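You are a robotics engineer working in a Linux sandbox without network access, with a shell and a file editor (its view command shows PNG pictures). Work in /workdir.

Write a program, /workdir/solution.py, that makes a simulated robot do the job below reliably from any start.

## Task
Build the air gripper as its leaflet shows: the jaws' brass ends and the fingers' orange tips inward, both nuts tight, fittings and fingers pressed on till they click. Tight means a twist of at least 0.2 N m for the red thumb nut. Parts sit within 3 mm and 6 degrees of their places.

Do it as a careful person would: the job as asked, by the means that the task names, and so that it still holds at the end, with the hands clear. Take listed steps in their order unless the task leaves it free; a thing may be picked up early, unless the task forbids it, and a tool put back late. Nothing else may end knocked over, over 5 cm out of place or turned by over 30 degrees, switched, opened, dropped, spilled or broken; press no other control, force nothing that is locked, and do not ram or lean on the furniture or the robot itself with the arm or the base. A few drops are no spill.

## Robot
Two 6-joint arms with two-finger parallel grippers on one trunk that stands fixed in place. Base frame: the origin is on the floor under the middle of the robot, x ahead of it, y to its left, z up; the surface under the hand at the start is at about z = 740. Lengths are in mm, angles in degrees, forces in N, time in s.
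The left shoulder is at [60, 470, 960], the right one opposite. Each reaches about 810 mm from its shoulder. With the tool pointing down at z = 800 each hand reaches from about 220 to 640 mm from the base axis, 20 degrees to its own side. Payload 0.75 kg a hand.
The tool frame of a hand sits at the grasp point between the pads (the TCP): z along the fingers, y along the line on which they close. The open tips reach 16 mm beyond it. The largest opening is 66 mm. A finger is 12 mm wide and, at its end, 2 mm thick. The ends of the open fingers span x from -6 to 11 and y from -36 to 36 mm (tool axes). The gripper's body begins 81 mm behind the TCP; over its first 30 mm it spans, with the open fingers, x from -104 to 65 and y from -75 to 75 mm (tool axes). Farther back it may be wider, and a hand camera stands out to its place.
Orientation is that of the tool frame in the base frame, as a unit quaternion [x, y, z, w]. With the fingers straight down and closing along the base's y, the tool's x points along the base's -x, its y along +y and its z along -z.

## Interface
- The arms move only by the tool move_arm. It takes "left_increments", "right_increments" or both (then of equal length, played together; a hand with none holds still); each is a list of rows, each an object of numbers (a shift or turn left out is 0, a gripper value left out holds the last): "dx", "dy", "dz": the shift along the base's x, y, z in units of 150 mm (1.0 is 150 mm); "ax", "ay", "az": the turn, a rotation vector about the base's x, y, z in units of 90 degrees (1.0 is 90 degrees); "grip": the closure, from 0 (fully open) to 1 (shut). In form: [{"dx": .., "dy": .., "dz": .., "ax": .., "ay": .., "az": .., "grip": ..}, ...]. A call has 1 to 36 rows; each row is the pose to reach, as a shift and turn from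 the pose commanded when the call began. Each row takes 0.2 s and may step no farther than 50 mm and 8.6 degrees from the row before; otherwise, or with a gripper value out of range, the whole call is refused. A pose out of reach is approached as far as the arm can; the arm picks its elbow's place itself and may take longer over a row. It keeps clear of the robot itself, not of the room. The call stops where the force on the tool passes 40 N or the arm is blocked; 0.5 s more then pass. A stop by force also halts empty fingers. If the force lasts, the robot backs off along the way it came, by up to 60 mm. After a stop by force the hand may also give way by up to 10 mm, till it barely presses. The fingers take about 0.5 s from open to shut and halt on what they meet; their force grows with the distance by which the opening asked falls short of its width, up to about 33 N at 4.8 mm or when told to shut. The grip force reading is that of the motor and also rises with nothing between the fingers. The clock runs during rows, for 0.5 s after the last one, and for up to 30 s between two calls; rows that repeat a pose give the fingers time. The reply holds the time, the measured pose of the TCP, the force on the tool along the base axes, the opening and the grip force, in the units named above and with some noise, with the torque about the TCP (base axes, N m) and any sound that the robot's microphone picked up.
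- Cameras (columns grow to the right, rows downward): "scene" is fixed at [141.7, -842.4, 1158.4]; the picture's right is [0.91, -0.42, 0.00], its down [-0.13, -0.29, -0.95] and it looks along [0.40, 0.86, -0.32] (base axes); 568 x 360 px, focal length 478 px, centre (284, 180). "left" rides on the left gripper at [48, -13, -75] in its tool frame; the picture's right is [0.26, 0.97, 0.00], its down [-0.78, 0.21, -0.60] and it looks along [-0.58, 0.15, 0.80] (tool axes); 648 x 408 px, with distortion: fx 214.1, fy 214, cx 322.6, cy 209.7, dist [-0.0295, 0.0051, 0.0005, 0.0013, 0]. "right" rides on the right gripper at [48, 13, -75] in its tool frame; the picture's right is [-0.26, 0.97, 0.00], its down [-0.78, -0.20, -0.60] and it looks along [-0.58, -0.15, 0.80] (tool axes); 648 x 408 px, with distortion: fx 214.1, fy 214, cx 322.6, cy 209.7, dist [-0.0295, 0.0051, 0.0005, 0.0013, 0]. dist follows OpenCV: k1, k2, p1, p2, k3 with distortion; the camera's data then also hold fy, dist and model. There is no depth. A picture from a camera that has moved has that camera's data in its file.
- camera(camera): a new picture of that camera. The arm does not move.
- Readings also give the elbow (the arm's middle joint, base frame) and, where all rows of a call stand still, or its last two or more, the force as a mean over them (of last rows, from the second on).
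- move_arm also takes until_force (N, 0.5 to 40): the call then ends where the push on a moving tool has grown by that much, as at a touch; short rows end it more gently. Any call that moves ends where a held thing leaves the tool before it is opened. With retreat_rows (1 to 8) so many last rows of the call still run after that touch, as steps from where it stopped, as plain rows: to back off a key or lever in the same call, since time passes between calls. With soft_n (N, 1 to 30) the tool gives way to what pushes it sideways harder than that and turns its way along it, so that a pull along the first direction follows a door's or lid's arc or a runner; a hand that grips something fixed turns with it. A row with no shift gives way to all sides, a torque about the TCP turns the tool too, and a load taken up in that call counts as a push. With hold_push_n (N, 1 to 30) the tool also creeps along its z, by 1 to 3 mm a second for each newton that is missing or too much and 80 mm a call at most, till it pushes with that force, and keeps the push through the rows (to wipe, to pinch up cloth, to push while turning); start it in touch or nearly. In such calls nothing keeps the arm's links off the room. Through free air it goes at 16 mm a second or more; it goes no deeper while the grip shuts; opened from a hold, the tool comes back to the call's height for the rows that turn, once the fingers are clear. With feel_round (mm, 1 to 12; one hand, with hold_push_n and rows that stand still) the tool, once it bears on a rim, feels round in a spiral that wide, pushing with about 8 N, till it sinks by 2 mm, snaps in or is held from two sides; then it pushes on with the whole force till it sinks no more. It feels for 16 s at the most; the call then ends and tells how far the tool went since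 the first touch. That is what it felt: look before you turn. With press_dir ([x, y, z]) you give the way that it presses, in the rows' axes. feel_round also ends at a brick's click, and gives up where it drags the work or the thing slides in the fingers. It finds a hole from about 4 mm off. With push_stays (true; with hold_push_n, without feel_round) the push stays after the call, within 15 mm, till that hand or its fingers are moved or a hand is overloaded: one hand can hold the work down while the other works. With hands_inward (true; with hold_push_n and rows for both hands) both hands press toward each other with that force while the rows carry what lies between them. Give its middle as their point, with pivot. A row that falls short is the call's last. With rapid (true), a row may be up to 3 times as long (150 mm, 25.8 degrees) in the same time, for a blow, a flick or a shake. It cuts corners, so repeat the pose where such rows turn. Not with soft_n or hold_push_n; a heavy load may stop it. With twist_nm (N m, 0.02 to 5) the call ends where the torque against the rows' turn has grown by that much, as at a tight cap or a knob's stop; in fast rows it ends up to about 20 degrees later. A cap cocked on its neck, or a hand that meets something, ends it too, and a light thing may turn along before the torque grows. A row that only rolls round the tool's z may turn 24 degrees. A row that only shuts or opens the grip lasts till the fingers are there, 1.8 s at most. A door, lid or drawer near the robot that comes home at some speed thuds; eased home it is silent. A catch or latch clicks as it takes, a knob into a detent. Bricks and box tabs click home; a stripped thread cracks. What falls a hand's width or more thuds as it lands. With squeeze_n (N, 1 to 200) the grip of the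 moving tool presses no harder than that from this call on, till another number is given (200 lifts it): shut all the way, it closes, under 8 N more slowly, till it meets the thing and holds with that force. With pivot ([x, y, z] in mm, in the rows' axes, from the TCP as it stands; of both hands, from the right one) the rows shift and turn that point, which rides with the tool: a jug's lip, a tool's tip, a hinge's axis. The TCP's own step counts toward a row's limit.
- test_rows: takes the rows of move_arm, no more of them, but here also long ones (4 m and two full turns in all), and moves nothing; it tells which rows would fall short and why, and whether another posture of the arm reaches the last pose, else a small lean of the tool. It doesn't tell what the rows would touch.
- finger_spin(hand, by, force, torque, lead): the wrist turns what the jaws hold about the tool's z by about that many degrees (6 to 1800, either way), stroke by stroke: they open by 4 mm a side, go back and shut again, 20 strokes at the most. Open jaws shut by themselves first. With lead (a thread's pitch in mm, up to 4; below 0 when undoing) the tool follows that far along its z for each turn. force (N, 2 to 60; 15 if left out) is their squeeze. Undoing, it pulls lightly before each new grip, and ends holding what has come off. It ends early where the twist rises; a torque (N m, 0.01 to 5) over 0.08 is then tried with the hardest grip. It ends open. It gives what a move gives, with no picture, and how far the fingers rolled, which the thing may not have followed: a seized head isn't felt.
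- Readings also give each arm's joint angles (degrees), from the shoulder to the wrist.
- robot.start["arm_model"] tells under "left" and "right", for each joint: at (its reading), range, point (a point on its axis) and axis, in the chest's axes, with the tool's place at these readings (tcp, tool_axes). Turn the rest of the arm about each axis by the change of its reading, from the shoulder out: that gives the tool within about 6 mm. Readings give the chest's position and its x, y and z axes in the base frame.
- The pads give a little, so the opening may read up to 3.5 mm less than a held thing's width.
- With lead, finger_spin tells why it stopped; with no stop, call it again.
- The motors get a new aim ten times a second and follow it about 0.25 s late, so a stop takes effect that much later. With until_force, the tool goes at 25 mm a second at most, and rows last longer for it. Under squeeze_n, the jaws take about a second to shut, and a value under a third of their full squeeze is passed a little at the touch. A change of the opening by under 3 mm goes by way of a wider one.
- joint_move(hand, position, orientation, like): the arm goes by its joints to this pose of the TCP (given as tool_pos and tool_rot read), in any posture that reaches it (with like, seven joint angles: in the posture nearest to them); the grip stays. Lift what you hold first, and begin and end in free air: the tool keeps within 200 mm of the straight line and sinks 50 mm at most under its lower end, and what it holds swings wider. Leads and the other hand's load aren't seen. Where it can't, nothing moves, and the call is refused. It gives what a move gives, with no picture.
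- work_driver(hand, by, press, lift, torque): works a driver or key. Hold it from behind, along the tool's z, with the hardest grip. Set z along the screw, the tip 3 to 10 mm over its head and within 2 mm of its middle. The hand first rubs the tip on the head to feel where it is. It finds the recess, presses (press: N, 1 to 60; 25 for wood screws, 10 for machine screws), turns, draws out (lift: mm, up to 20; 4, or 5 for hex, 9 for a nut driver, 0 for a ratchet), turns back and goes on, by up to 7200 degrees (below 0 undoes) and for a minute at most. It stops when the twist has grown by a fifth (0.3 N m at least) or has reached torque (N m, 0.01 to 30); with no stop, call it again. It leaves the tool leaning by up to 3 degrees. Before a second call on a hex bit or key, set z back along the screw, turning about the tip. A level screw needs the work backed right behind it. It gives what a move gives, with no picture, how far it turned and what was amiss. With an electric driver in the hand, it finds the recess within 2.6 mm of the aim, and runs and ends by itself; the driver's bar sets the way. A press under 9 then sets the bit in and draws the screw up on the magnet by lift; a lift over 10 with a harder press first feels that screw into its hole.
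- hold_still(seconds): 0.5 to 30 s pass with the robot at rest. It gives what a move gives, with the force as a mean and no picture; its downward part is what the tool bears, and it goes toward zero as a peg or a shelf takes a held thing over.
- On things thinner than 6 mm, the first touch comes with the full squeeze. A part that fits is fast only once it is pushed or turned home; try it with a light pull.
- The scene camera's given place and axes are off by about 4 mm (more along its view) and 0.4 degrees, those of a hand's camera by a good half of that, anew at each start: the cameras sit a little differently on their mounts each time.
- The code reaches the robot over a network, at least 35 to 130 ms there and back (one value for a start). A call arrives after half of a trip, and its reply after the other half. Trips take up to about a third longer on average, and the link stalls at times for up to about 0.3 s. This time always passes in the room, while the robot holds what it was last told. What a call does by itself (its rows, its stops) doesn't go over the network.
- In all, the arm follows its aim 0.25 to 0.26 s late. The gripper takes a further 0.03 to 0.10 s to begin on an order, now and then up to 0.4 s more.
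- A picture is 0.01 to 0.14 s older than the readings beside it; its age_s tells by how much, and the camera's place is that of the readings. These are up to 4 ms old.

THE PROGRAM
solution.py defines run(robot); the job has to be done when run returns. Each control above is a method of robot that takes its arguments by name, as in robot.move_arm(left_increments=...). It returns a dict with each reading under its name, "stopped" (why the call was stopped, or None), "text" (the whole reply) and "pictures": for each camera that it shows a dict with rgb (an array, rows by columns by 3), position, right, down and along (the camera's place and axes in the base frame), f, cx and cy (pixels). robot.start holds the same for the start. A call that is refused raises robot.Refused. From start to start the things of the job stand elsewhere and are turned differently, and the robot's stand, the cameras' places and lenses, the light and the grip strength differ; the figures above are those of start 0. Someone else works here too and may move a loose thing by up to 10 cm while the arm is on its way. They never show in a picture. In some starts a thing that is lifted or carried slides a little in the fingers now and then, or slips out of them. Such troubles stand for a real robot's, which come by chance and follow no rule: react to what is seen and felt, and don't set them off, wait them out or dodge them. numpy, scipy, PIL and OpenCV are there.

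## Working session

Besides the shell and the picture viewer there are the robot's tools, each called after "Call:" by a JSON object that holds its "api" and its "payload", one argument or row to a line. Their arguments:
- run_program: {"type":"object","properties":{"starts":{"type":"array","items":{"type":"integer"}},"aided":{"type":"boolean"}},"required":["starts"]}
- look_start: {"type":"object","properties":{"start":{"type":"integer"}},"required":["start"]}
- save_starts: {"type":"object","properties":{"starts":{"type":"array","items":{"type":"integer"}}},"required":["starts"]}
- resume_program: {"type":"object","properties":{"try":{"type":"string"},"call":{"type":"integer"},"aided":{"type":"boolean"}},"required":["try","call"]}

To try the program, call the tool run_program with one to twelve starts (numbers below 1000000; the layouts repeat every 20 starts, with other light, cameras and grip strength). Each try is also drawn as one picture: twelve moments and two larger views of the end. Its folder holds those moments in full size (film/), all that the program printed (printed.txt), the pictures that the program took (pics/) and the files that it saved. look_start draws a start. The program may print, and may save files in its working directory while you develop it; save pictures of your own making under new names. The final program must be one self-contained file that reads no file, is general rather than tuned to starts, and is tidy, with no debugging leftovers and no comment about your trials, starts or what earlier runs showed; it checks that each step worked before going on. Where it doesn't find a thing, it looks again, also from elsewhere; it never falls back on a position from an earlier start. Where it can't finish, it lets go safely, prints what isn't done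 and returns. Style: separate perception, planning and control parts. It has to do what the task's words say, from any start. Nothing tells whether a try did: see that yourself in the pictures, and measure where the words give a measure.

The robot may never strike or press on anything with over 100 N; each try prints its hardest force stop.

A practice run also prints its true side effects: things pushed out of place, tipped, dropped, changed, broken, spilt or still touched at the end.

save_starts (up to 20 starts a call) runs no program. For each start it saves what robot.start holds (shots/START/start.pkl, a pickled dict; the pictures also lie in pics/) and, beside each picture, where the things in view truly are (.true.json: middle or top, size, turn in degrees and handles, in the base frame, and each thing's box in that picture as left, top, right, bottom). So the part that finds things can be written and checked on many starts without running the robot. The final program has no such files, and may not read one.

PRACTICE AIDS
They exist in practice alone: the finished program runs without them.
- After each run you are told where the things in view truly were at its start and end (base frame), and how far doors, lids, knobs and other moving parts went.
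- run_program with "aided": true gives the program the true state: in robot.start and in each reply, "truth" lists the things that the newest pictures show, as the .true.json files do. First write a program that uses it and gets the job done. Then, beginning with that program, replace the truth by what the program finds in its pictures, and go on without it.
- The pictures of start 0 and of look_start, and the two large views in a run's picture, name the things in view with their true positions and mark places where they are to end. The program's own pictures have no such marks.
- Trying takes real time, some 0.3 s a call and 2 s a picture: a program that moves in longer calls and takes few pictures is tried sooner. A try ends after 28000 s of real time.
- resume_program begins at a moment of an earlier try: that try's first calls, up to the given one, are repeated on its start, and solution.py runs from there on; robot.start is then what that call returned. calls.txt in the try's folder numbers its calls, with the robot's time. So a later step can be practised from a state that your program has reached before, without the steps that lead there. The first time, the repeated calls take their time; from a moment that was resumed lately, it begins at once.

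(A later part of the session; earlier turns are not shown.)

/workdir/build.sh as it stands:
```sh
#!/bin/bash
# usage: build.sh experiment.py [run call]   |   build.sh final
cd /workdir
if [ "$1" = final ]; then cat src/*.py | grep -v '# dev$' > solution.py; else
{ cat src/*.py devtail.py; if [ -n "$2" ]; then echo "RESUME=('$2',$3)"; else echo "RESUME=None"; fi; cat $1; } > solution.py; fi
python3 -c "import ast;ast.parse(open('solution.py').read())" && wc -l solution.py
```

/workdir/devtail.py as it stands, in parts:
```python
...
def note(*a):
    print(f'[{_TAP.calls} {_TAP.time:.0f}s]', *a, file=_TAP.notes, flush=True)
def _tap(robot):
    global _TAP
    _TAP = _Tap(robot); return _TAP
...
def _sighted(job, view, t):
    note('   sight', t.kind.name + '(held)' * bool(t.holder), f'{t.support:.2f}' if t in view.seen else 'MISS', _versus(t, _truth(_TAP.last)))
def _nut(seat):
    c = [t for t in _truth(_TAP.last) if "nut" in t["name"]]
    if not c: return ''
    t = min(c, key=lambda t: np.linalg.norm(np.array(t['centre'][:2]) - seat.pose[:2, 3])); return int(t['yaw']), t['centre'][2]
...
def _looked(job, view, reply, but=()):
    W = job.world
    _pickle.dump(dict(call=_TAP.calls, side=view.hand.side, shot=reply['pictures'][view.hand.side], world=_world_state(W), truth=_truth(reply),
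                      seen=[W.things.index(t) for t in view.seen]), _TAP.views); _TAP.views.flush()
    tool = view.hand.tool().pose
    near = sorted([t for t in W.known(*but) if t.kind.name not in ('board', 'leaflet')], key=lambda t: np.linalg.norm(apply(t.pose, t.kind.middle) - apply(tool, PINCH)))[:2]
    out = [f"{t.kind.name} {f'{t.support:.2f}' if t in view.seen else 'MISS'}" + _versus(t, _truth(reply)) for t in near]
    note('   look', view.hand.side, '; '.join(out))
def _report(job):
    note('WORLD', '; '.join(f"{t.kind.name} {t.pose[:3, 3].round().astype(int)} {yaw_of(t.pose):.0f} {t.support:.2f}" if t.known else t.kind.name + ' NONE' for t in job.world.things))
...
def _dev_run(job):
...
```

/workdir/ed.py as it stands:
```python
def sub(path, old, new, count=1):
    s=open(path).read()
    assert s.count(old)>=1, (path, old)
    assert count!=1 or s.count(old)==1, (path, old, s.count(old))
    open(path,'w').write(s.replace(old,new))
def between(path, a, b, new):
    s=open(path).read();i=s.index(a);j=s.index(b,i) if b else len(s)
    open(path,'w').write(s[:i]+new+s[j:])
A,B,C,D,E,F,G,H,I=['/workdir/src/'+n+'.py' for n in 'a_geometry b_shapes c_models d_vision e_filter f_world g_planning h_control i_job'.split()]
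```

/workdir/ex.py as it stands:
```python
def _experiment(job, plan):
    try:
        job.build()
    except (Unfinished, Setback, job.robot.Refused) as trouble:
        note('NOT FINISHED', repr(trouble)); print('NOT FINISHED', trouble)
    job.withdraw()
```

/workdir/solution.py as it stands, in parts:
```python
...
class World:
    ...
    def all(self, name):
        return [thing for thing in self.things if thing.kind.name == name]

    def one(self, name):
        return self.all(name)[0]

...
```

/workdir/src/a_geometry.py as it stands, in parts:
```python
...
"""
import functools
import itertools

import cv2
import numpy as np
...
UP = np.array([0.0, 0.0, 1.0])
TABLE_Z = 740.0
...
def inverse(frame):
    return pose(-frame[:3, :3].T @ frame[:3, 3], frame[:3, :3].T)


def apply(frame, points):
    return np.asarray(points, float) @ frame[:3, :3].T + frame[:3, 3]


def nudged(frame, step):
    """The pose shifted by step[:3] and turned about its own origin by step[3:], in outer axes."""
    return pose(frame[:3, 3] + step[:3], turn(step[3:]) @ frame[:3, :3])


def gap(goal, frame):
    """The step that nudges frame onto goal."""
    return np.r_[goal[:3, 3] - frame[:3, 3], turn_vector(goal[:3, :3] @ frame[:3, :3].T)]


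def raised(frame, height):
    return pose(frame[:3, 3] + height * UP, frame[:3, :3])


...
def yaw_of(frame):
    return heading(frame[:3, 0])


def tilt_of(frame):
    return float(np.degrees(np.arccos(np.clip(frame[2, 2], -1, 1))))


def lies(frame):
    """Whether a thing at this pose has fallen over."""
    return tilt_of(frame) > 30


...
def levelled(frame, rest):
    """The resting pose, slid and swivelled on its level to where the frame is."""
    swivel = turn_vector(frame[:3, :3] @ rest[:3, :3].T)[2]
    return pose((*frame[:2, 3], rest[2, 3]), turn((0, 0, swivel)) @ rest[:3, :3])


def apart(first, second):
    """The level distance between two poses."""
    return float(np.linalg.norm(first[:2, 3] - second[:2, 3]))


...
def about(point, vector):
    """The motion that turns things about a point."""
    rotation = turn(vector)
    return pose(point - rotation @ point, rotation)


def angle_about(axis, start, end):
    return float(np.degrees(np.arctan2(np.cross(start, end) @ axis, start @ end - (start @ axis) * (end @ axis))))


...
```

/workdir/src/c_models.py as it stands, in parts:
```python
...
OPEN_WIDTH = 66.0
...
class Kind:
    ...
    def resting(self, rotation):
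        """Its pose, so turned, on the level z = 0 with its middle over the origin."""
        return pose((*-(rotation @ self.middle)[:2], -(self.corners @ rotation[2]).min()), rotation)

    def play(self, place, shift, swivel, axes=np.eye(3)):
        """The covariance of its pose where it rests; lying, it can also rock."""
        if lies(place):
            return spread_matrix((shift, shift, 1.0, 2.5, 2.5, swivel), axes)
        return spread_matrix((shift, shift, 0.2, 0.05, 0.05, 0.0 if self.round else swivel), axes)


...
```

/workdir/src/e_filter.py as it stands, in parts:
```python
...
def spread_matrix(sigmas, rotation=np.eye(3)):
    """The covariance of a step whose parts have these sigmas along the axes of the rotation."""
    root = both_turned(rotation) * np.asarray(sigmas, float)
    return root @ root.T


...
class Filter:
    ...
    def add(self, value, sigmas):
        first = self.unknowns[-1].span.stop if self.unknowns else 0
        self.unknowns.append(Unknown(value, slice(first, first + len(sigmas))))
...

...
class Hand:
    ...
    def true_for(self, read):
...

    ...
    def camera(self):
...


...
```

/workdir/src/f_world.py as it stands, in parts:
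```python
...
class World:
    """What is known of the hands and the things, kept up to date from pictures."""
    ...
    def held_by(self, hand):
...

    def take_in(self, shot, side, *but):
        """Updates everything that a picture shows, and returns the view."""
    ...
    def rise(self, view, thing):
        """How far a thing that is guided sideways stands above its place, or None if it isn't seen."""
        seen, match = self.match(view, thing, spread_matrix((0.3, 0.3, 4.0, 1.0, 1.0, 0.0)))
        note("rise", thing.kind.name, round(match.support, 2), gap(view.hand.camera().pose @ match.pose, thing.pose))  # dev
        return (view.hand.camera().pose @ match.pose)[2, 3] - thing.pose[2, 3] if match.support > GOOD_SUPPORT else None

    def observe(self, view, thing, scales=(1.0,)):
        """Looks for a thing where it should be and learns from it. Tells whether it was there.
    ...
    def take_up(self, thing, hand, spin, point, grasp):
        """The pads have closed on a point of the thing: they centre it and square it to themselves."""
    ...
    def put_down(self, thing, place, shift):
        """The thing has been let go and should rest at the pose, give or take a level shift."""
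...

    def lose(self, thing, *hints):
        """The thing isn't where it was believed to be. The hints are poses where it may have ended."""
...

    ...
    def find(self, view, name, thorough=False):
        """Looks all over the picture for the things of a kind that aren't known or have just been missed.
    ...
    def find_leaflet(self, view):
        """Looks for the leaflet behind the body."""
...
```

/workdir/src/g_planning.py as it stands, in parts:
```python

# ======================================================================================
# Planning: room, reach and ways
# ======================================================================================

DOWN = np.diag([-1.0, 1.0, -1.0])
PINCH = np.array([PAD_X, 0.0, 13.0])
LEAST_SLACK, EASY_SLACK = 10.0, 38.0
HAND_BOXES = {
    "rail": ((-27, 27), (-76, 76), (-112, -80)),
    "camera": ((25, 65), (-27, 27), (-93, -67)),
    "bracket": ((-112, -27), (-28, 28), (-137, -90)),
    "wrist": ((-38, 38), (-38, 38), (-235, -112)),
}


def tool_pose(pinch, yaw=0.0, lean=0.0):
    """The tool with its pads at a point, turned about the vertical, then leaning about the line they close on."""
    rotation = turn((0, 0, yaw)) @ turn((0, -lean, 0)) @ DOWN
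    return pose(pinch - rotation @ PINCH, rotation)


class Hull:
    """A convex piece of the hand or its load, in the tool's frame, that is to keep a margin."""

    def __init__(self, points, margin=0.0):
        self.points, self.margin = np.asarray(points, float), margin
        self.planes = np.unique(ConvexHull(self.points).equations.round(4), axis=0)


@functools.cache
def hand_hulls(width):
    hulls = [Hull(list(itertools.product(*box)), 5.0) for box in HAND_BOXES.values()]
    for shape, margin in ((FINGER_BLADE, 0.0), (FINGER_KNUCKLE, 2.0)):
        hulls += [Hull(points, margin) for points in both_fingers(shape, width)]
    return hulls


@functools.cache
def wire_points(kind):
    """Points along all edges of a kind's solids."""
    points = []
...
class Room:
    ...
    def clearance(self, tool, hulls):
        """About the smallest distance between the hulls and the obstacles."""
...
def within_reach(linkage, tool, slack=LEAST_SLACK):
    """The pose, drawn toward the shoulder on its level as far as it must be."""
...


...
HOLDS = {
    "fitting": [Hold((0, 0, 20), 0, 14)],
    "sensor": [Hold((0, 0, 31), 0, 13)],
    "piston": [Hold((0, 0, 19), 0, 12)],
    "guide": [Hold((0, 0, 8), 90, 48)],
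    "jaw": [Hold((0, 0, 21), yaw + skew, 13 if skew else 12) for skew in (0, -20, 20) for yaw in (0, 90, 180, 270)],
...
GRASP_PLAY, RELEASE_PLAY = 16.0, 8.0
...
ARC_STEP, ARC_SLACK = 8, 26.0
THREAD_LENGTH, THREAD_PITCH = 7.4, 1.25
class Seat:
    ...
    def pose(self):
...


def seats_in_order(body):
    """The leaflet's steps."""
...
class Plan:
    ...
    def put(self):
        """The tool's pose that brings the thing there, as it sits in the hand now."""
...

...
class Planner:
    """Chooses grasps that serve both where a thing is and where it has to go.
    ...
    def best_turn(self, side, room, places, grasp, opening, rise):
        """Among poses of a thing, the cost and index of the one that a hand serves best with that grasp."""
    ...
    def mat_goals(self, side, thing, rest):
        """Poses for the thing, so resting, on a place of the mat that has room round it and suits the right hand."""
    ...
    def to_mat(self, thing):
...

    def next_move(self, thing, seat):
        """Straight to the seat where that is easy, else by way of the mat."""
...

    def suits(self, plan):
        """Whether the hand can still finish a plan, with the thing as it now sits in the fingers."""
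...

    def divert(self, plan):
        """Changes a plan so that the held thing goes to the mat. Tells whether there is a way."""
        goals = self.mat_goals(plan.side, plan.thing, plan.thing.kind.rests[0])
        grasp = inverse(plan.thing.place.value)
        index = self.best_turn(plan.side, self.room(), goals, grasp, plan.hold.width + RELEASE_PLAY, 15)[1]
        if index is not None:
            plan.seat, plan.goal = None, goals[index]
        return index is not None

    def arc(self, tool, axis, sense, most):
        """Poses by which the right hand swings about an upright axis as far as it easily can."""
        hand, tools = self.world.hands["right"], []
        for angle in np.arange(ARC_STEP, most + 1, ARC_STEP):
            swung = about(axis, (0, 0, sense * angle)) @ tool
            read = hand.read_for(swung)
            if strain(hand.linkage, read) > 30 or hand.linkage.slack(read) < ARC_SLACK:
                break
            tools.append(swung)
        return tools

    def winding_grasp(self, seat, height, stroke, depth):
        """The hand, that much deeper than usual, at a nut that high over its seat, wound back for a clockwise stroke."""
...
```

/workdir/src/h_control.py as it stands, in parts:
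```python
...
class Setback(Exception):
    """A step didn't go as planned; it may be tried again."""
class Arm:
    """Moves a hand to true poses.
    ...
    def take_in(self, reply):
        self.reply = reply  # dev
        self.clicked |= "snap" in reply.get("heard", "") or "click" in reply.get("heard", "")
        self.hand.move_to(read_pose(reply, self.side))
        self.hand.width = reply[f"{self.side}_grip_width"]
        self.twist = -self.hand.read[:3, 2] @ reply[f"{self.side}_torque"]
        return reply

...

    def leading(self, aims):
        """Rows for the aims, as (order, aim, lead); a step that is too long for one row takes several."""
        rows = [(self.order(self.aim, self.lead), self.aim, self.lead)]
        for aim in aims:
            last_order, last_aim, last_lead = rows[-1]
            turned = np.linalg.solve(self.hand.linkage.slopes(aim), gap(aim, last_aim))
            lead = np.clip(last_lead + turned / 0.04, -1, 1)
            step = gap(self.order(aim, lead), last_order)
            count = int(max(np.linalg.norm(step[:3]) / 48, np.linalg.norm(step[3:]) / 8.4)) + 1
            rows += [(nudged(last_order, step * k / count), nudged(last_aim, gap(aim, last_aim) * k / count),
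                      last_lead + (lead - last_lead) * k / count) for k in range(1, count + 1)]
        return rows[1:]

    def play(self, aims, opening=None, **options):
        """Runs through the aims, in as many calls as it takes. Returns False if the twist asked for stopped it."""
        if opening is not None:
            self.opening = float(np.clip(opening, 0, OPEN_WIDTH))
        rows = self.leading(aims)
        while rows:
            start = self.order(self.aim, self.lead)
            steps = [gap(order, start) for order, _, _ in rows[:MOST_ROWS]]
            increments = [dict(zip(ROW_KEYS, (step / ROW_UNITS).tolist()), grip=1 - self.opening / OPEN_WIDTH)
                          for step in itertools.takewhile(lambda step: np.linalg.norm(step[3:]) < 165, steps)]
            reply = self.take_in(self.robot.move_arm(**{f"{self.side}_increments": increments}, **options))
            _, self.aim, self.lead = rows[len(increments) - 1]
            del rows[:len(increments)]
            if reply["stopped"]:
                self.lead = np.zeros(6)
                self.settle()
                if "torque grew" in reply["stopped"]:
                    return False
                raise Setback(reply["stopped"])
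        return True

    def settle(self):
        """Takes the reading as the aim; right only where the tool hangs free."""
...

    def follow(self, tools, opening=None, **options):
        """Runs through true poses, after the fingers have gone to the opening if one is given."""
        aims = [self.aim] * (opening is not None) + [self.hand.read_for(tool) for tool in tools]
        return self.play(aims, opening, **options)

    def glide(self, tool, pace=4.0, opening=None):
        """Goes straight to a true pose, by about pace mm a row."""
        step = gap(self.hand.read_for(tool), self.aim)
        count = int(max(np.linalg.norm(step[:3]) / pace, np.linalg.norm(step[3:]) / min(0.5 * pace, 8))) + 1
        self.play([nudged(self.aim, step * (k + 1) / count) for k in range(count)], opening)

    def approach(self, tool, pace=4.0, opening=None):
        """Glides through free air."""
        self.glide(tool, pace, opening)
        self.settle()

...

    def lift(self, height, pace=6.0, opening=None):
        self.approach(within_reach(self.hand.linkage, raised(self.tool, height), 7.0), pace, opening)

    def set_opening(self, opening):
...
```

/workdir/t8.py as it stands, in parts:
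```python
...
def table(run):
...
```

```bash
cd /workdir && python3 - <<'EE'
from ed import *
sub(A,'import functools\n','import contextlib\nimport functools\n')
between(G,'    def divert(','    def arc(','''    def divert(self, plan):
        """Changes a plan so that the held thing goes to the mat: upright if the hand can, else as it hangs."""
        thing, grasp = plan.thing, inverse(plan.thing.place.value)
        for rest in (thing.kind.rests[0], thing.kind.resting(thing.pose[:3, :3])):
            goals = self.mat_goals(plan.side, thing, rest)
            index = self.best_turn(plan.side, self.room(), goals, grasp, plan.hold.width + RELEASE_PLAY, 15)[1]
            if index is not None:
                break
        plan.seat, plan.goal = None, goals[len(goals) // 2 if index is None else index]

''')
sub(H,'''        self.clicked |= "snap" in reply.get("heard", "") or "click" in reply.get("heard", "")
''','''        for sound in re.findall("snap|click|pop", reply.get("heard") or ""):
            self.clicked = sound != "pop"
''')
sub(A,'import itertools\n','import itertools\nimport re\n')
sub(H,'    def leading(self, aims):','    def leading(self, aims, most_lead):')
sub(H,'np.clip(last_lead + turned / 0.04, -1, 1)','np.clip(last_lead + turned / 0.04, -most_lead, most_lead)')
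sub(H,'def play(self, aims, opening=None, **options):','def play(self, aims, opening=None, most_lead=1.0, **options):')
sub(H,'rows = self.leading(aims)','rows = self.leading(aims, most_lead)')
sub(H,'''    def follow(self''','''    def ease(self):
        """Takes the push off without any pull: the order goes to where the tool is."""
        self.play([self.hand.read], most_lead=0.0)

    def follow(self''')
sub(H,'''    def lift(self, height, pace=6.0, opening=None):
        self.approach(within_reach(self.hand.linkage, raised(self.tool, height), 7.0), pace, opening)
''','''    def lift(self, height):
        """Rises as far as it is let; the step after it finds out what is amiss."""
        with contextlib.suppress(Setback):
            self.approach(within_reach(self.hand.linkage, raised(self.tool, height), 7.0), 6.0)
''')
sub(H,'''    def approach(self, tool, pace=4.0, opening=None):
        """Glides through free air."""
        self.glide(tool, pace, opening)''','''    def approach(self, tool, pace=4.0):
        """Glides through free air."""
        self.glide(tool, pace)''')
sub(H,'def glide(self, tool, pace=4.0, opening=None):','def glide(self, tool, pace):')
sub(H,'for k in range(count)], opening)','for k in range(count)])')
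sub(F,'spread_matrix((0.3, 0.3, 4.0, 1.0, 1.0, 0.0))','spread_matrix((0.5, 0.5, 4.0, 1.0, 1.0, 0.0))')
open(I,'w').write('''

# ======================================================================================
# Control: the job
# ======================================================================================

PARKS = {"left": tool_pose((270, 300, 980)), "right": tool_pose((320, -330, 960))}
LOOKOUTS = {
    "left": [((400, 110, 925), 0), ((330, 130, 925), 0), ((480, 130, 925), 30)],
    "right": [((420, -130, 925), 0), ((400, -300, 925), 0), ((560, -300, 925), 0), ((540, -230, 925), 60),
              ((560, -340, 900), -50), ((600, -260, 900), 20), ((330, -220, 925), -40)],
}
ROUND_ABOUT = [((-45, 0), 0), ((-120, 0), 0), ((10, -70), 50), ((0, 70), -50), ((50, 0), 0)]
TRAVEL_FLOOR = TABLE_Z + 40
WIDE_SEARCH = (1.0, 4.0)
MOST_RISE = 3.5
MOST_CARRIES, MOST_STROKES, FIRM_STROKES = 10, 60, 4
LONG_STROKE, SHORT_STROKE = 296, 48
FIRST_TWIST, FIRM_TWIST, MOST_TWIST = 0.15, 0.28, 0.5
NUT_HOLD = HOLDS["nut"][0]
NUT_OPENING = NUT_HOLD.width + 12


class Unfinished(Exception):
    """The job can't go on."""


class Job:
    def __init__(self, robot):
        self.robot, self.world = robot, World(robot.start)
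        self.planner = Planner(self.world)
        self.arms = {side: Arm(robot, hand) for side, hand in self.world.hands.items()}
        self.seats = seats_in_order(self.world.one("body"))
        self.parked = set()

    # Getting about

    def hulls(self, arm, opening=None):
        load = self.world.held_by(arm.hand)
        hulls = hand_hulls(round(opening or arm.hand.width))
        return hulls + [Hull(apply(load.place.value, load.kind.corners))] if load else hulls

    def travel(self, arm, goal, opening=None):
        arm.travel(self.planner.room(floor=TRAVEL_FLOOR), goal, self.hulls(arm, opening), opening)

    def park(self, arm):
        for _ in range(3):
            if arm.side not in self.parked:
                try:
                    self.travel(arm, PARKS[arm.side])
                    self.parked.add(arm.side)
                except Setback:
                    arm.lift(40)

    def go(self, arm, goal, opening=None):
        """Takes one hand to a pose, after the other has made room."""
        for other in self.arms.values():
            if other is not arm:
                self.park(other)
        self.parked.discard(arm.side)
        self.travel(arm, within_reach(arm.hand.linkage, goal), opening)

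    def line_up(self, arm, goal, tolerance):
        """Sinks to a pose in free air, and corrects what it is off sideways."""
        for _ in range(3):
            arm.approach(goal, 3.0 if arm.tool[2, 3] - goal[2, 3] < 25 else 6.0)
            off = gap(goal, arm.tool)
            note("lined up", off)  # dev
            if np.linalg.norm(off[:2]) < tolerance:
                return
            goal = raised(goal, -min(1.0, off[2] + 1.0)) if off[2] > -1 else goal

    def back_off(self, arm, opening, height=28):
        with contextlib.suppress(Setback):
            arm.set_opening(opening)
        arm.settle()
        arm.lift(height)

    # Looking

    def look(self, arm, *but):
        """Takes a picture and learns from it of all things, but for the given ones."""
        reply = self.robot.camera(camera=arm.side)
        view = self.world.take_in(reply["pictures"][arm.side], arm.side, *but)
        _looked(self, view, reply, but)  # dev
        return view

    def look_from(self, side, spot, yaw):
        arm, room = self.arms[side], self.planner.room()
        tool = tool_pose(spot, yaw)
        while room.clearance(within_reach(arm.hand.linkage, tool, EASY_SLACK), hand_hulls(OPEN_WIDTH)) < 20:
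            tool = raised(tool, 10)
        with contextlib.suppress(Setback):
            self.go(arm, within_reach(arm.hand.linkage, tool, 20.0), OPEN_WIDTH)
        return self.look(arm)

    def survey(self):
        world = self.world
        for spot, yaw in LOOKOUTS["left"]:
            world.find(self.look_from("left", spot, yaw), "board")
            if world.one("board").known:
                break
        for number, (spot, yaw) in enumerate(LOOKOUTS["right"]):
            view = self.look_from("right", spot, yaw)
            world.find(view, "body")
            world.find_leaflet(view)
            for name in ("guide", "cover", *(("finger", "jaw") if number > 0 else ())):
                world.find(view, name)
            if all(thing.known for thing in world.things):
                break
        _report(self)  # dev
        self.seek_missing()
        if not world.one("body").known:
            raise Unfinished("the body wasn't found")

    def seek(self, thing):
        """Looks for a thing round the place where it was last, then all over the table."""
        lookouts = [(side, spot, yaw) for side in LOOKOUTS for spot, yaw in LOOKOUTS[side]]
        if thing.met:
            last = thing.pose[:2, 3]
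            side = "left" if last[1] > 0 else "right"
            lookouts.sort(key=lambda lookout: np.linalg.norm(lookout[1][:2] - last))
            lookouts[:0] = [(side, (*(last + shift), TABLE_Z + 90), yaw) for shift, yaw in ROUND_ABOUT]
        thing.sought = True
        for lookout in lookouts:
            self.world.find(self.look_from(*lookout), thing.kind.name, thorough=True)
            if thing.known:
                return

    def seek_missing(self):
        for thing in self.world.things:
            if thing.kind.keys and not thing.known and not thing.sought:
                self.seek(thing)

    def sight_goal(self, plan):
        """Sees from close by that the thing is about where the plan takes it from."""
        thing, planned = plan.thing, plan.take
        view = self.look(self.arms[plan.side], thing)
        seen = self.world.observe(view, thing, WIDE_SEARCH)
        _sighted(self, view, thing)  # dev
        if not seen:
            self.world.lose(thing)
            self.world.find(view, thing.kind.name, thorough=True)
        if not seen or np.abs(gap(plan.take, planned)).max() > 10:
            raise Setback(f"the {thing.kind.name} isn't where it was")

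    def sight_load(self, plan):
        """Sees how the thing sits in the fingers."""
        arm = self.arms[plan.side]
        self.check_grip(arm, plan.hold)
        view = self.look(arm)
        self.world.observe(view, plan.thing, WIDE_SEARCH)
        _sighted(self, view, plan.thing)  # dev
        note("in hand", gap(plan.thing.place.value, inverse(plan.grasp)))  # dev

    def rise(self, arm, thing):
        """How far a part is seen above its place. A part that seems high or doesn't show gets a second look."""
        rises = []
        for _ in range(2):
            rise = self.world.rise(self.look(arm, thing), thing)
            if rise is not None and rise < MOST_RISE:
                return rise
            rises.append(rise)
            arm.lift(15)
        return 0.0 if None in rises else min(rises)

    # Taking and putting

    @staticmethod
    def check_grip(arm, hold):
        if not -4.5 < arm.hand.width - hold.width < 2.5:
            raise Setback("the fingers don't hold the part")

    def pick(self, plan):
        arm, thing = self.arms[plan.side], plan.thing
        clearing = plan.clearing(thing.pose)
        self.go(arm, raised(plan.take, clearing + 10), min(plan.hold.width + GRASP_PLAY, OPEN_WIDTH))
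        self.sight_goal(plan)
        self.line_up(arm, raised(plan.take, clearing), 3.5)
        arm.approach(plan.take)
        note("at take, off", gap(plan.take, arm.tool))  # dev
        arm.set_opening(0)
        note("closed", arm.hand.width, arm.reply[arm.side + "_grasp_force"], gap(plan.take, arm.tool))  # dev
        self.world.take_up(thing, arm.hand, plan.spin, plan.hold.point, plan.grasp)
        self.check_grip(arm, plan.hold)
        arm.lift(22)
        if plan.seat:
            self.sight_load(plan)

    def let_go(self, plan, place, shift):
        arm = self.arms[plan.side]
        self.world.put_down(plan.thing, place, shift)
        self.back_off(arm, plan.hold.width + RELEASE_PLAY, plan.clearing(place) + 4)

    def set_down(self, plan):
        arm, thing = self.arms[plan.side], plan.thing
        self.go(arm, raised(plan.put, 14))
        self.sight_load(plan)
        if not self.planner.suits(plan):
            raise Setback("the place on the mat isn't free any more")
        plan.goal = levelled(thing.pose, plan.goal)
        arm.glide(raised(plan.put, -2), 3.0)
        note("down, off", gap(plan.put, arm.tool), arm.force)  # dev
        self.let_go(plan, levelled(thing.pose, plan.goal), 1.5)
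        thing.staged = not lies(thing.pose)

    # Fitting the parts

    def height(self, plan):
        """How far the held part still is above where the hand is to bring it."""
        return self.arms[plan.side].tool[2, 3] - plan.put[2, 3]

    def sink(self, plan, height, stir):
        """Lowers the part to a height. If it catches, it is stirred under that light push."""
        arm = self.arms[plan.side]
        goal = raised(plan.put, height)
        arm.glide(goal, 3.0)
        note("sunk to", round(height, 1), gap(goal, arm.tool), arm.force)  # dev
        if self.height(plan) < max(height + 3.2, 3.0):
            return
        angles = np.radians(np.arange(0, 541, 36))
        arm.follow([nudged(goal, np.r_[radius * np.cos(angle), radius * np.sin(angle), 0, 0, 0, 0])
                    for angle, radius in zip(angles, stir * np.sin(angles / 3) ** 2)])
        note("STIRRED", gap(goal, arm.tool), arm.force)  # dev
        if self.height(plan) > max(height + 3.2, 3.0):
            raise Setback(f"the {plan.seat.name} catches on its way in")

    def press_home(self, plan):
        """Pushes harder and harder until the part clicks."""
        arm = self.arms[plan.side]
        for beyond in (9, 15, 22, 30):
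            if arm.clicked:
                break
            arm.glide(raised(plan.put, -beyond), 3.0)
            note("pushed, off", gap(plan.put, arm.tool), arm.force)  # dev
        arm.ease()
        note("eased, off", gap(plan.put, arm.tool), arm.force)  # dev
        if not arm.clicked:
            raise Setback(f"the {plan.seat.name} doesn't click")

    def insert(self, plan, attempt):
        arm, seat = self.arms[plan.side], plan.seat
        mouth = seat.depth - seat.short
        if attempt == 0 or apart(plan.put, arm.tool) > 15:
            self.go(arm, raised(plan.put, mouth + 16))
            self.sight_load(plan)
        self.line_up(arm, raised(plan.put, mouth + 8), 5.0)
        self.sight_load(plan)
        if not self.planner.suits(plan):
            raise Setback(f"the {seat.name} sits badly in the fingers")
        self.line_up(arm, raised(plan.put, mouth + 4), 1.5)
        arm.clicked = False
        for height in np.linspace(mouth - 5, -3, int((mouth - 2) / 7) + 1 + (mouth > 4)):
            self.sink(plan, height, 3.0 + attempt)
        self.check_grip(arm, plan.hold)
        if seat.clicks:
            self.press_home(plan)
        if seat.threaded:
            arm.follow(self.planner.arc(arm.hand.true_for(arm.aim), seat.pose[:3, 3], -1, SHORT_STROKE))
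        self.let_go(plan, plan.end if seat.threaded else seat.pose @ plan.goal, 0.5)
        self.check_seat(plan)

    def check_seat(self, plan):
        arm, thing, seat = self.arms[plan.side], plan.thing, plan.seat
        rise = self.rise(arm, thing)
        note("SEATED", seat.name, round(rise, 1))  # dev
        if rise > MOST_RISE or seat.clicks and not arm.clicked:
            self.world.put_down(thing, raised(thing.pose, rise), 0.5)
            raise Setback(f"the {seat.name} didn't stay down")
        thing.seat, seat.part = seat, thing

    # Tightening the nuts

    def wind_back(self, seat, height, stroke, depth):
        """Brings the open hand round the nut to where a clockwise stroke begins, and returns that stroke."""
        arm, axis = self.arms["right"], seat.pose[:3, 3]
        start = self.planner.winding_grasp(seat, height, stroke, depth)
        if np.linalg.norm(gap(start, arm.tool)[:3]) > 20 or arm.tool[2, 3] > start[2, 3] + 12:
            self.go(arm, raised(start, 24), NUT_OPENING)
            self.look(arm, seat.part)
            self.line_up(arm, raised(start, 16), 2.5)
        else:
            tools = [start] + self.planner.arc(start, axis, -1, LONG_STROKE)
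            here = np.argmax([tool[:3, 1] @ arm.tool[:3, 1] for tool in tools])
            arm.follow(tools[here::-1], NUT_OPENING)
            arm.settle()
        note("back", gap(start, arm.tool))  # dev
        if np.abs(gap(start, arm.tool)[:3]).max() > 3.0:
            arm.approach(start, 3.0)
        return self.planner.arc(start, axis, -1, stroke)

    def run_down(self, seat, height):
        """One long stroke. Returns the nut's new height and whether it has begun to resist."""
        arm = self.arms["right"]
        stroke = self.wind_back(seat, height, min(360 * height / THREAD_PITCH + SHORT_STROKE, LONG_STROKE), 2)
        resists = not arm.follow(stroke, 0, twist_nm=FIRST_TWIST)
        if not resists:
            self.check_grip(arm, NUT_HOLD)
        left_out = (angle_about(UP, stroke[-1][:3, 1], arm.tool[:3, 1]) + 20) % 360 - 20
        note("turned", round(ARC_STEP * len(stroke) - left_out), "RESISTS" * resists, "height", round(height, 1), "twist", round(arm.twist, 2), arm.force, arm.hand.width, gap(stroke[-1], arm.tool), _nut(seat))  # dev
        return max(height - THREAD_PITCH * (ARC_STEP * len(stroke) - left_out) / 360, 0.0), resists

    def wrench(self, seat, height):
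        """One short stroke with a deep grip, step by step. Returns the highest twist once the grip has settled."""
        arm = self.arms["right"]
        stroke = self.wind_back(seat, height, SHORT_STROKE, 7)
        arm.set_opening(0)
        twists = []
        for tool, short in itertools.product(stroke, (ARC_STEP / 2, 0)):
            arm.follow([about(seat.pose[:3, 3], short * UP) @ tool])
            self.check_grip(arm, NUT_HOLD)
            twists.append(arm.twist)
            if arm.twist > MOST_TWIST:
                break
        note("wrenched", " ".join(f"{t:.2f}" for t in twists), arm.force, arm.hand.width, gap(tool, arm.tool), _nut(seat))  # dev
        return max(twists[2:] or twists)

    def tighten(self, seat):
        """Screws the nut down until it has stood a firm twist in several strokes, and tells whether it has.

        The twist counts from what the wrist reads while the nut turns freely.
        """
        arm, nut = self.arms["right"], seat.part
        height, resists, idle, firm, setbacks = THREAD_LENGTH, False, [0.0], 0, 0
        for _ in range(MOST_STROKES):
            try:
                if height > 0 and not resists:
                    height, resists = self.run_down(seat, height)
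                    idle += [] if resists else [arm.twist]
                else:
                    twist = self.wrench(seat, height) - np.median(idle)
                    resists = twist > FIRST_TWIST + 0.05
                    firm = firm + (twist > FIRM_TWIST) if resists else 0
                setbacks = 0
            except Setback as setback:
                note("SETBACK in tighten", setback)  # dev
                self.back_off(arm, NUT_OPENING)
                setbacks += 1
            if firm == FIRM_STROKES or setbacks == 4:
                break
        self.back_off(arm, NUT_OPENING)
        if setbacks and height > THREAD_LENGTH - 1:
            self.world.lose(nut, nut.pose)
            seat.part = None
            return False
        self.world.put_down(nut, seat.pose, 0.3)
        note("TIGHT", firm, round(np.median(idle), 2), _nut(seat))  # dev
        return self.rise(arm, nut) < MOST_RISE and firm == FIRM_STROKES

    # The whole job

    def deliver(self, plan):
        """Brings the held thing to its seat; if that fails again and again, to the mat, to be taken anew."""
        arm, last = self.arms[plan.side], 5
        for attempt in range(last + 1):
            try:
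                return self.insert(plan, attempt) if plan.seat else self.set_down(plan)
            except Setback as setback:
                if not plan.thing.holder or attempt == last:
                    raise
                print(f"Trying again: {setback}.")
                note("SETBACK in deliver", setback)  # dev
                self.check_grip(arm, plan.hold)
                arm.settle()
                arm.lift(max(plan.seat.depth - plan.seat.short + 10 - self.height(plan), 10) if plan.seat else 15)
                if attempt >= 2 or not self.planner.suits(plan):
                    self.planner.divert(plan)

    def carry_out(self, plan):
        """Tries a plan. After a setback the hand is empty and clear."""
        note("PLAN", plan.thing.kind.name, plan.side, "lean", plan.lean, "*" * plan.hold.skewed, "yaw", round(yaw_of(plan.take)), "seat" if plan.seat else (plan.goal[:2, 3], round(tilt_of(plan.goal))), round(plan.cost))  # dev
        arm, thing, take = self.arms[plan.side], plan.thing, plan.take
        hints = [thing.pose, *([plan.end, plan.seat.pose @ plan.goal] if plan.seat else [])]
        try:
            self.pick(plan)
            self.deliver(plan)
        except Setback as setback:
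            print(f"Starting over with the {thing.kind.name}: {setback}.")
            note("SETBACK", setback)  # dev
            self.planner.failed.append(take)
            if thing.holder:
                self.world.lose(thing, *hints)
            self.back_off(arm, max(arm.opening, plan.hold.width + RELEASE_PLAY))

    def choose(self, seat):
        """The next plan toward filling a seat. A part that is already there comes first."""
        self.seek_missing()
        spare = [thing for thing in self.world.all(seat.name) if not thing.seat]
        for looked_again in (False, True):
            known = [thing for thing in spare if thing.known]
            known = [thing for thing in known if apart(thing.pose, seat.pose) < 12] or known
            plans = list(filter(None, (self.planner.next_move(thing, seat) for thing in known)))
            if plans:
                return min(plans, key=lambda plan: (not plan.seat, plan.cost))
            for thing in spare if not looked_again else ():
                self.world.lose(thing, thing.pose)
                self.seek(thing)
        raise Unfinished(f"no {seat.name} was found within reach")

    def fill(self, seat):
        for _ in range(MOST_CARRIES):
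            self.carry_out(self.choose(seat))
            seat.done = bool(seat.part) and (not seat.threaded or self.tighten(seat))
            if seat.part:
                return
        raise Unfinished(f"the {seat.name} doesn't go to its place")

    def clear_surroundings(self):
        """Parts that the growing gripper would make harder to reach are fetched to the mat first."""
        for name in ("jaw", "finger"):
            last = max(number for number, seat in enumerate(self.seats) if seat.name == name)
            for thing in self.world.all(name):
                if thing.known:
                    now, later = self.planner.to_mat(thing), Planner(self.world, self.seats[:last]).to_mat(thing)
                    if now and (not later or later.cost > now.cost + 3):
                        self.carry_out(now)

    def build(self):
        self.survey()
        self.clear_surroundings()
        for seat in self.seats:
            self.fill(seat)

    def withdraw(self):
        for arm in self.arms.values():
            self.park(arm)


def run(robot):
    robot = _tap(robot)  # dev
    job = Job(robot)
    return _dev_run(job)  # dev
    try:
        job.build()
    except (Unfinished, robot.Refused) as trouble:
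        print(f"Can't go on: {trouble}.")
    job.withdraw()
    undone = [seat.name for seat in job.seats if not seat.done]
    print(f"Not fitted or not tight: {', '.join(undone)}." if undone else "The gripper is built.")
''')
EE
python3 -m pyflakes --version 2>/dev/null; ./build.sh ex.py; python3 t1.py 3 6 8 2>&1 | tail -8
```

```text
2293 solution.py
3 22.2 body [ 520 -114 740  0] 0.73; board [-7 5 0 0] 0.78; leaflet [ 708 -100 740  1] 0.64; guide [-4 5 0 0] 0.74; cover [-3 6 0 0] 0.65; finger [-3 7 0 0] 0.61; finger [-3 7 0 1] 0.45; nut [-6 4 0 0] 0.42; nut [-7 5 0 0] 0.69; sensor [-8 5 0 0] 0.61; sensor [-9 5 0 0] 0.57; fitting [-7 5 0 0] 0.61; fitting [-7 5 0 0] 0.55; piston [-7 6 0 0] 0.50; jaw [-4 7 0 0] 0.60; jaw NONE 0.00
[-0.5  0.4 -0.4  3.   1.  -1.4] [-1.1  0.   0.4  3.4  1.2  2.4] [ 0.6  1.5 -6.6 -0.  -0.2  0.1]
6 23.2 body [ 530 -117 740  0] 0.70; board [428 109 740 28] 0.67; leaflet [ 730 -103 740  -1] 0.65; guide [4 2 0 0] 0.55; cover [7 4 0 1] 0.61; finger [7 4 0 0] 0.48; finger [5 4 0 0] 0.57; nut [4 2 0 0] 0.59; nut [4 3 0 0] 0.49; sensor [3 2 0 0] 0.63; sensor [2 2 0 0] 0.66; fitting [3 2 0 0] 0.55; fitting [3 3 0 0] 0.44; piston [3 4 0 0] 0.63; jaw [6 4 0 1] 0.46; jaw [5 4 0 0] 0.48
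[ 0.1  0.4 -0.7  0.8 -1.7  1.9] [ 0.7  0.2 -0.1 -0.3  0.1  0.7] [-0.2 -0.5 -0.2 -0.1  0.   0.1]
8 15.9 body [ 526 -122 740  0] 0.71; board [ 2 0 0 -1] 0.83; leaflet [ 723 -128 740  -2] 0.73; guide [-1 -1 0 -1] 0.69; cover [-1 -2 0 0] 0.53; finger [-1 -2 0 0] 0.59; finger [ 0 -3 0 0] 0.39; nut [ 1 -1 0 0] 0.45; nut [2 0 0 0] 0.67; sensor [3 0 0 0] 0.51; sensor [2 0 0 0] 0.60; fitting [3 0 0 0] 0.54; fitting [2 0 0 0] 0.59; piston [ 2 -1 0 0] 0.47; jaw [ 0 -2 0 0] 0.52; jaw [-1 -2 0 0] 0.53
[-1.2  0.2 -0.2  2.5  0.5 -2.2] [ 0.4 -0.2  0.4 -1.5 -1.1  1.4] [ 0.5  1.5 -2.9  0.1  0.   0. ]
```

```bash
cd /workdir && cat > exd.py <<'E'
def _experiment(job, plan):
    job.survey()
    W = job.world
    x = W.one('board').pose[0, 3]; g = W.one('guide').pose[0, 3]
    names = ['fitting', 'sensor', 'nut', 'piston'] if x < 440 and g < 365 else ['jaw', 'finger', 'jaw', 'finger'] if x > 490 else ['piston', 'finger', 'cover', 'nut']
    note('NAMES', names)
    used = []
    for k, name in enumerate(names):
        thing = next(t for t in W.all(name) if t not in used); used.append(thing)
        if not thing.known: continue
        plan = job.planner.to_mat(thing); arm = job.arms[plan.side]
        note('DROP', name)
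        try:
            job.pick(plan)
            above = raised(plan.put, 60)
            job.go(arm, above)
            arm.play([nudged(arm.aim, np.array([4.0 * i * (k % 2), -5.0 * i, 0, 0, 3.0 * i, 0])) for i in range(1, 4)])
            arm.play([nudged(arm.aim, np.array([6.0 * i * (k % 2), -6.0 * i, 0, 0, 0, 0])) for i in range(1, 5)], plan.hold.width + 10)
        except Setback as s: note('SETBACK', s)
        W.lose(thing); job.back_off(arm, plan.hold.width + 10)
        for _ in range(5):
            job.seek_missing()
            if not thing.known: note('NOT FOUND'); break
            plan = job.planner.to_mat(thing)
            if not plan: note('NO PLAN'); break
            job.carry_out(plan)
            if thing.staged: break
        view = job.look(arm if not plan else job.arms[plan.side]); _sighted(job, view, thing)
    job.withdraw()
E
sed -i "s/return f\" est-true {np.round(m - x\['centre'\], 1)} z {x\['foot_top_z'\]\[0\]:.0f} tilt {x\['tilt'\]}/return f\" est-true {np.round(m - x['centre'], 1)} z {x['foot_top_z'][0]:.0f} yaw {x['yaw']:.0f} tilt {x['tilt']}/" devtail.py; grep -n "est-true" devtail.py; ./build.sh exd.py
```

```text
52:    return f" est-true {np.round(m - x['centre'], 1)} z {x['foot_top_z'][0]:.0f} yaw {x['yaw']:.0f} tilt {x['tilt']}/{tilt_of(t.pose):.0f}"
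2316 solution.py
```

Call:
{"api": "run_program", "payload": {
  "starts": [24,32,33],
  "aided": true
}}

```text
start 24: the program ran to its end; ended at 524 s after 195 calls; force stops 0; side effects: none; picture: runs/016_start24/film.png
truly, at the start (base frame, mm): gripper piston middle [453.0, 67.0, 773.0], turned 128.0 degrees; jaw guide middle [348.0, -252.0, 748.0], turned -66.0 degrees; blue cover plate middle [543.0, -308.0, 754.0], turned -99.0 degrees; sliding jaw middle [613.0, -234.0, 755.0], turned 91.0 degrees; yellow sensor middle [324.0, 36.0, 766.0], turned 128.0 degrees; sliding jaw middle [619.0, -288.0, 755.0], turned -112.0 degrees; yellow sensor middle [372.0, 73.0, 766.0], turned 128.0 degrees; gripper finger middle [666.0, -157.0, 766.0], turned -105.0 degrees; air fitting middle [358.0, -7.0, 761.0], turned 128.0 degrees; red thumb nut middle [392.0, -50.0, 769.0], turned 128.0 degrees; gripper finger middle [619.0, -392.0, 766.0], turned 117.0 degrees; air fitting middle [406.0, 30.0, 761.0], turned 128.0 degrees; red thumb nut middle [439.0, -13.0, 769.0], turned 128.0 degrees; kit board middle [406.0, 30.0, 752.0], turned -52.0 degrees; plate rest middle [543.0, -308.0, 746.0], turned -99.0 degrees; steel shaft middle [480.0, -531.0, 760.0], turned -90.0 degrees
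truly, at the end (base frame, mm): gripper piston middle [308.0, -118.0, 757.0], turned 118.0 degrees; jaw guide middle [348.0, -252.0, 748.0], turned -66.0 degrees; blue cover plate middle [543.0, -308.0, 754.0], turned -99.0 degrees; sliding jaw middle [613.0, -234.0, 755.0], turned 91.0 degrees; yellow sensor middle [410.0, -201.0, 762.0], turned 153.0 degrees; sliding jaw middle [619.0, -288.0, 755.0], turned -112.0 degrees; yellow sensor middle [372.0, 73.0, 766.0], turned 128.0 degrees; gripper finger middle [666.0, -157.0, 766.0], turned -105.0 degrees; air fitting middle [439.0, -286.0, 747.0], turned -122.0 degrees; red thumb nut middle [408.0, -369.0, 753.0], turned -121.0 degrees; gripper finger middle [619.0, -392.0, 766.0], turned 117.0 degrees; air fitting middle [406.0, 30.0, 761.0], turned 128.0 degrees; red thumb nut middle [440.0, -13.0, 769.0], turned 128.0 degrees; plate rest middle [543.0, -308.0, 746.0], turned -99.0 degrees; steel shaft middle [480.0, -531.0, 760.0], turned -90.0 degrees; steel shaft middle [480.0, -563.0, 760.0], turned -90.0 degrees
Starting over with the fitting: the fitting isn't where it was.
Starting over with the fitting: the fitting isn't where it was.
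Starting over with the fitting: the fitting isn't where it was.
Starting over with the fitting: the fitting isn't where it was.

start 32: the program ran to its end; ended at 491 s after 165 calls; force stops 0; side effects: none; picture: runs/016_start32/film.png
truly, at the start (base frame, mm): gripper piston middle [588.0, 63.0, 773.0], turned 82.0 degrees; jaw guide middle [366.0, -236.0, 748.0], turned -71.0 degrees; blue cover plate middle [507.0, -358.0, 754.0], turned -91.0 degrees; sliding jaw middle [569.0, -300.0, 755.0], turned 101.0 degrees; yellow sensor middle [477.0, 134.0, 766.0], turned 82.0 degrees; sliding jaw middle [622.0, -353.0, 755.0], turned -61.0 degrees; yellow sensor middle [536.0, 126.0, 766.0], turned 82.0 degrees; gripper finger middle [639.0, -301.0, 766.0], turned -82.0 degrees; air fitting middle [469.0, 79.0, 761.0], turned 82.0 degrees; red thumb nut middle [462.0, 25.0, 769.0], turned 82.0 degrees; gripper finger middle [624.0, -409.0, 766.0], turned 94.0 degrees; air fitting middle [529.0, 71.0, 761.0], turned 82.0 degrees; red thumb nut middle [521.0, 17.0, 769.0], turned 82.0 degrees; kit board middle [529.0, 71.0, 752.0], turned -98.0 degrees; plate rest middle [507.0, -358.0, 746.0], turned -91.0 degrees
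truly, at the end (base frame, mm): gripper piston middle [588.0, 63.0, 773.0], turned 82.0 degrees; jaw guide middle [364.0, -237.0, 748.0], turned -73.0 degrees; blue cover plate middle [507.0, -358.0, 754.0], turned -91.0 degrees; sliding jaw middle [442.0, -248.0, 755.0], turned -179.0 degrees; yellow sensor middle [477.0, 134.0, 766.0], turned 82.0 degrees; sliding jaw middle [293.0, -305.0, 755.0], turned -150.0 degrees; yellow sensor middle [536.0, 126.0, 766.0], turned 82.0 degrees; gripper finger middle [381.0, -88.0, 766.0], turned 60.0 degrees; air fitting middle [469.0, 79.0, 761.0], turned 82.0 degrees; red thumb nut middle [462.0, 25.0, 769.0], turned 82.0 degrees; gripper finger middle [400.0, -379.0, 766.0], turned 89.0 degrees; air fitting middle [529.0, 71.0, 761.0], turned 82.0 degrees; red thumb nut middle [521.0, 17.0, 769.0], turned 82.0 degrees; plate rest middle [507.0, -358.0, 746.0], turned -91.0 degrees; steel shaft middle [480.0, -531.0, 760.0], turned -90.0 degrees; steel shaft middle [480.0, -563.0, 760.0], turned -90.0 degrees
Starting over with the jaw: the fingers don't hold the part.
Trying again: stopped in row 7 (right hand): the held thing left the tool; the commanded pose is now the measured one.
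Starting over with the jaw: the fingers don't hold the part.

start 33: the program ran to its end; ended at 394 s after 154 calls; force stops 0; side effects: none; picture: runs/016_start33/film.png
truly, at the start (base frame, mm): gripper piston middle [491.0, 94.0, 773.0], turned 105.0 degrees; jaw guide middle [387.0, -245.0, 748.0], turned -103.0 degrees; blue cover plate middle [535.0, -352.0, 754.0], turned -92.0 degrees; sliding jaw middle [609.0, -263.0, 755.0], turned 86.0 degrees; yellow sensor middle [361.0, 117.0, 766.0], turned 105.0 degrees; sliding jaw middle [620.0, -367.0, 755.0], turned -99.0 degrees; yellow sensor middle [419.0, 133.0, 766.0], turned 105.0 degrees; gripper finger middle [630.0, -187.0, 766.0], turned -93.0 degrees; air fitting middle [375.0, 64.0, 761.0], turned 105.0 degrees; red thumb nut middle [389.0, 11.0, 769.0], turned 105.0 degrees; gripper finger middle [650.0, -257.0, 766.0], turned 117.0 degrees; air fitting middle [433.0, 79.0, 761.0], turned 105.0 degrees; red thumb nut middle [447.0, 26.0, 769.0], turned 105.0 degrees; kit board middle [433.0, 79.0, 752.0], turned -75.0 degrees; plate rest middle [535.0, -352.0, 746.0], turned -92.0 degrees
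truly, at the end (base frame, mm): gripper piston middle [312.0, -63.0, 757.0], turned 85.0 degrees; jaw guide middle [314.0, -303.0, 748.0], turned -104.0 degrees; blue cover plate middle [461.0, -383.0, 750.0], turned 179.0 degrees; sliding jaw middle [609.0, -263.0, 755.0], turned 86.0 degrees; yellow sensor middle [361.0, 117.0, 766.0], turned 105.0 degrees; sliding jaw middle [620.0, -367.0, 755.0], turned -99.0 degrees; yellow sensor middle [419.0, 132.0, 766.0], turned 105.0 degrees; gripper finger middle [630.0, -187.0, 766.0], turned -93.0 degrees; air fitting middle [375.0, 64.0, 761.0], turned 105.0 degrees; red thumb nut middle [419.0, -253.0, 753.0], turned -152.0 degrees; gripper finger middle [262.0, -184.0, 749.0], turned -91.0 degrees; air fitting middle [433.0, 79.0, 761.0], turned 105.0 degrees; red thumb nut middle [447.0, 26.0, 769.0], turned 105.0 degrees; plate rest middle [538.0, -351.0, 746.0], turned -91.0 degrees; steel shaft middle [480.0, -531.0, 760.0], turned -90.0 degrees; steel shaft middle [480.0, -563.0, 760.0], turned -90.0 degrees
Starting over with the finger: the finger isn't where it was.
Starting over with the finger: the finger isn't where it was.
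Starting over with the finger: the fingers don't hold the part.
Starting over with the finger: the fingers don't hold the part.
Starting over with the finger: the finger isn't where it was.
```

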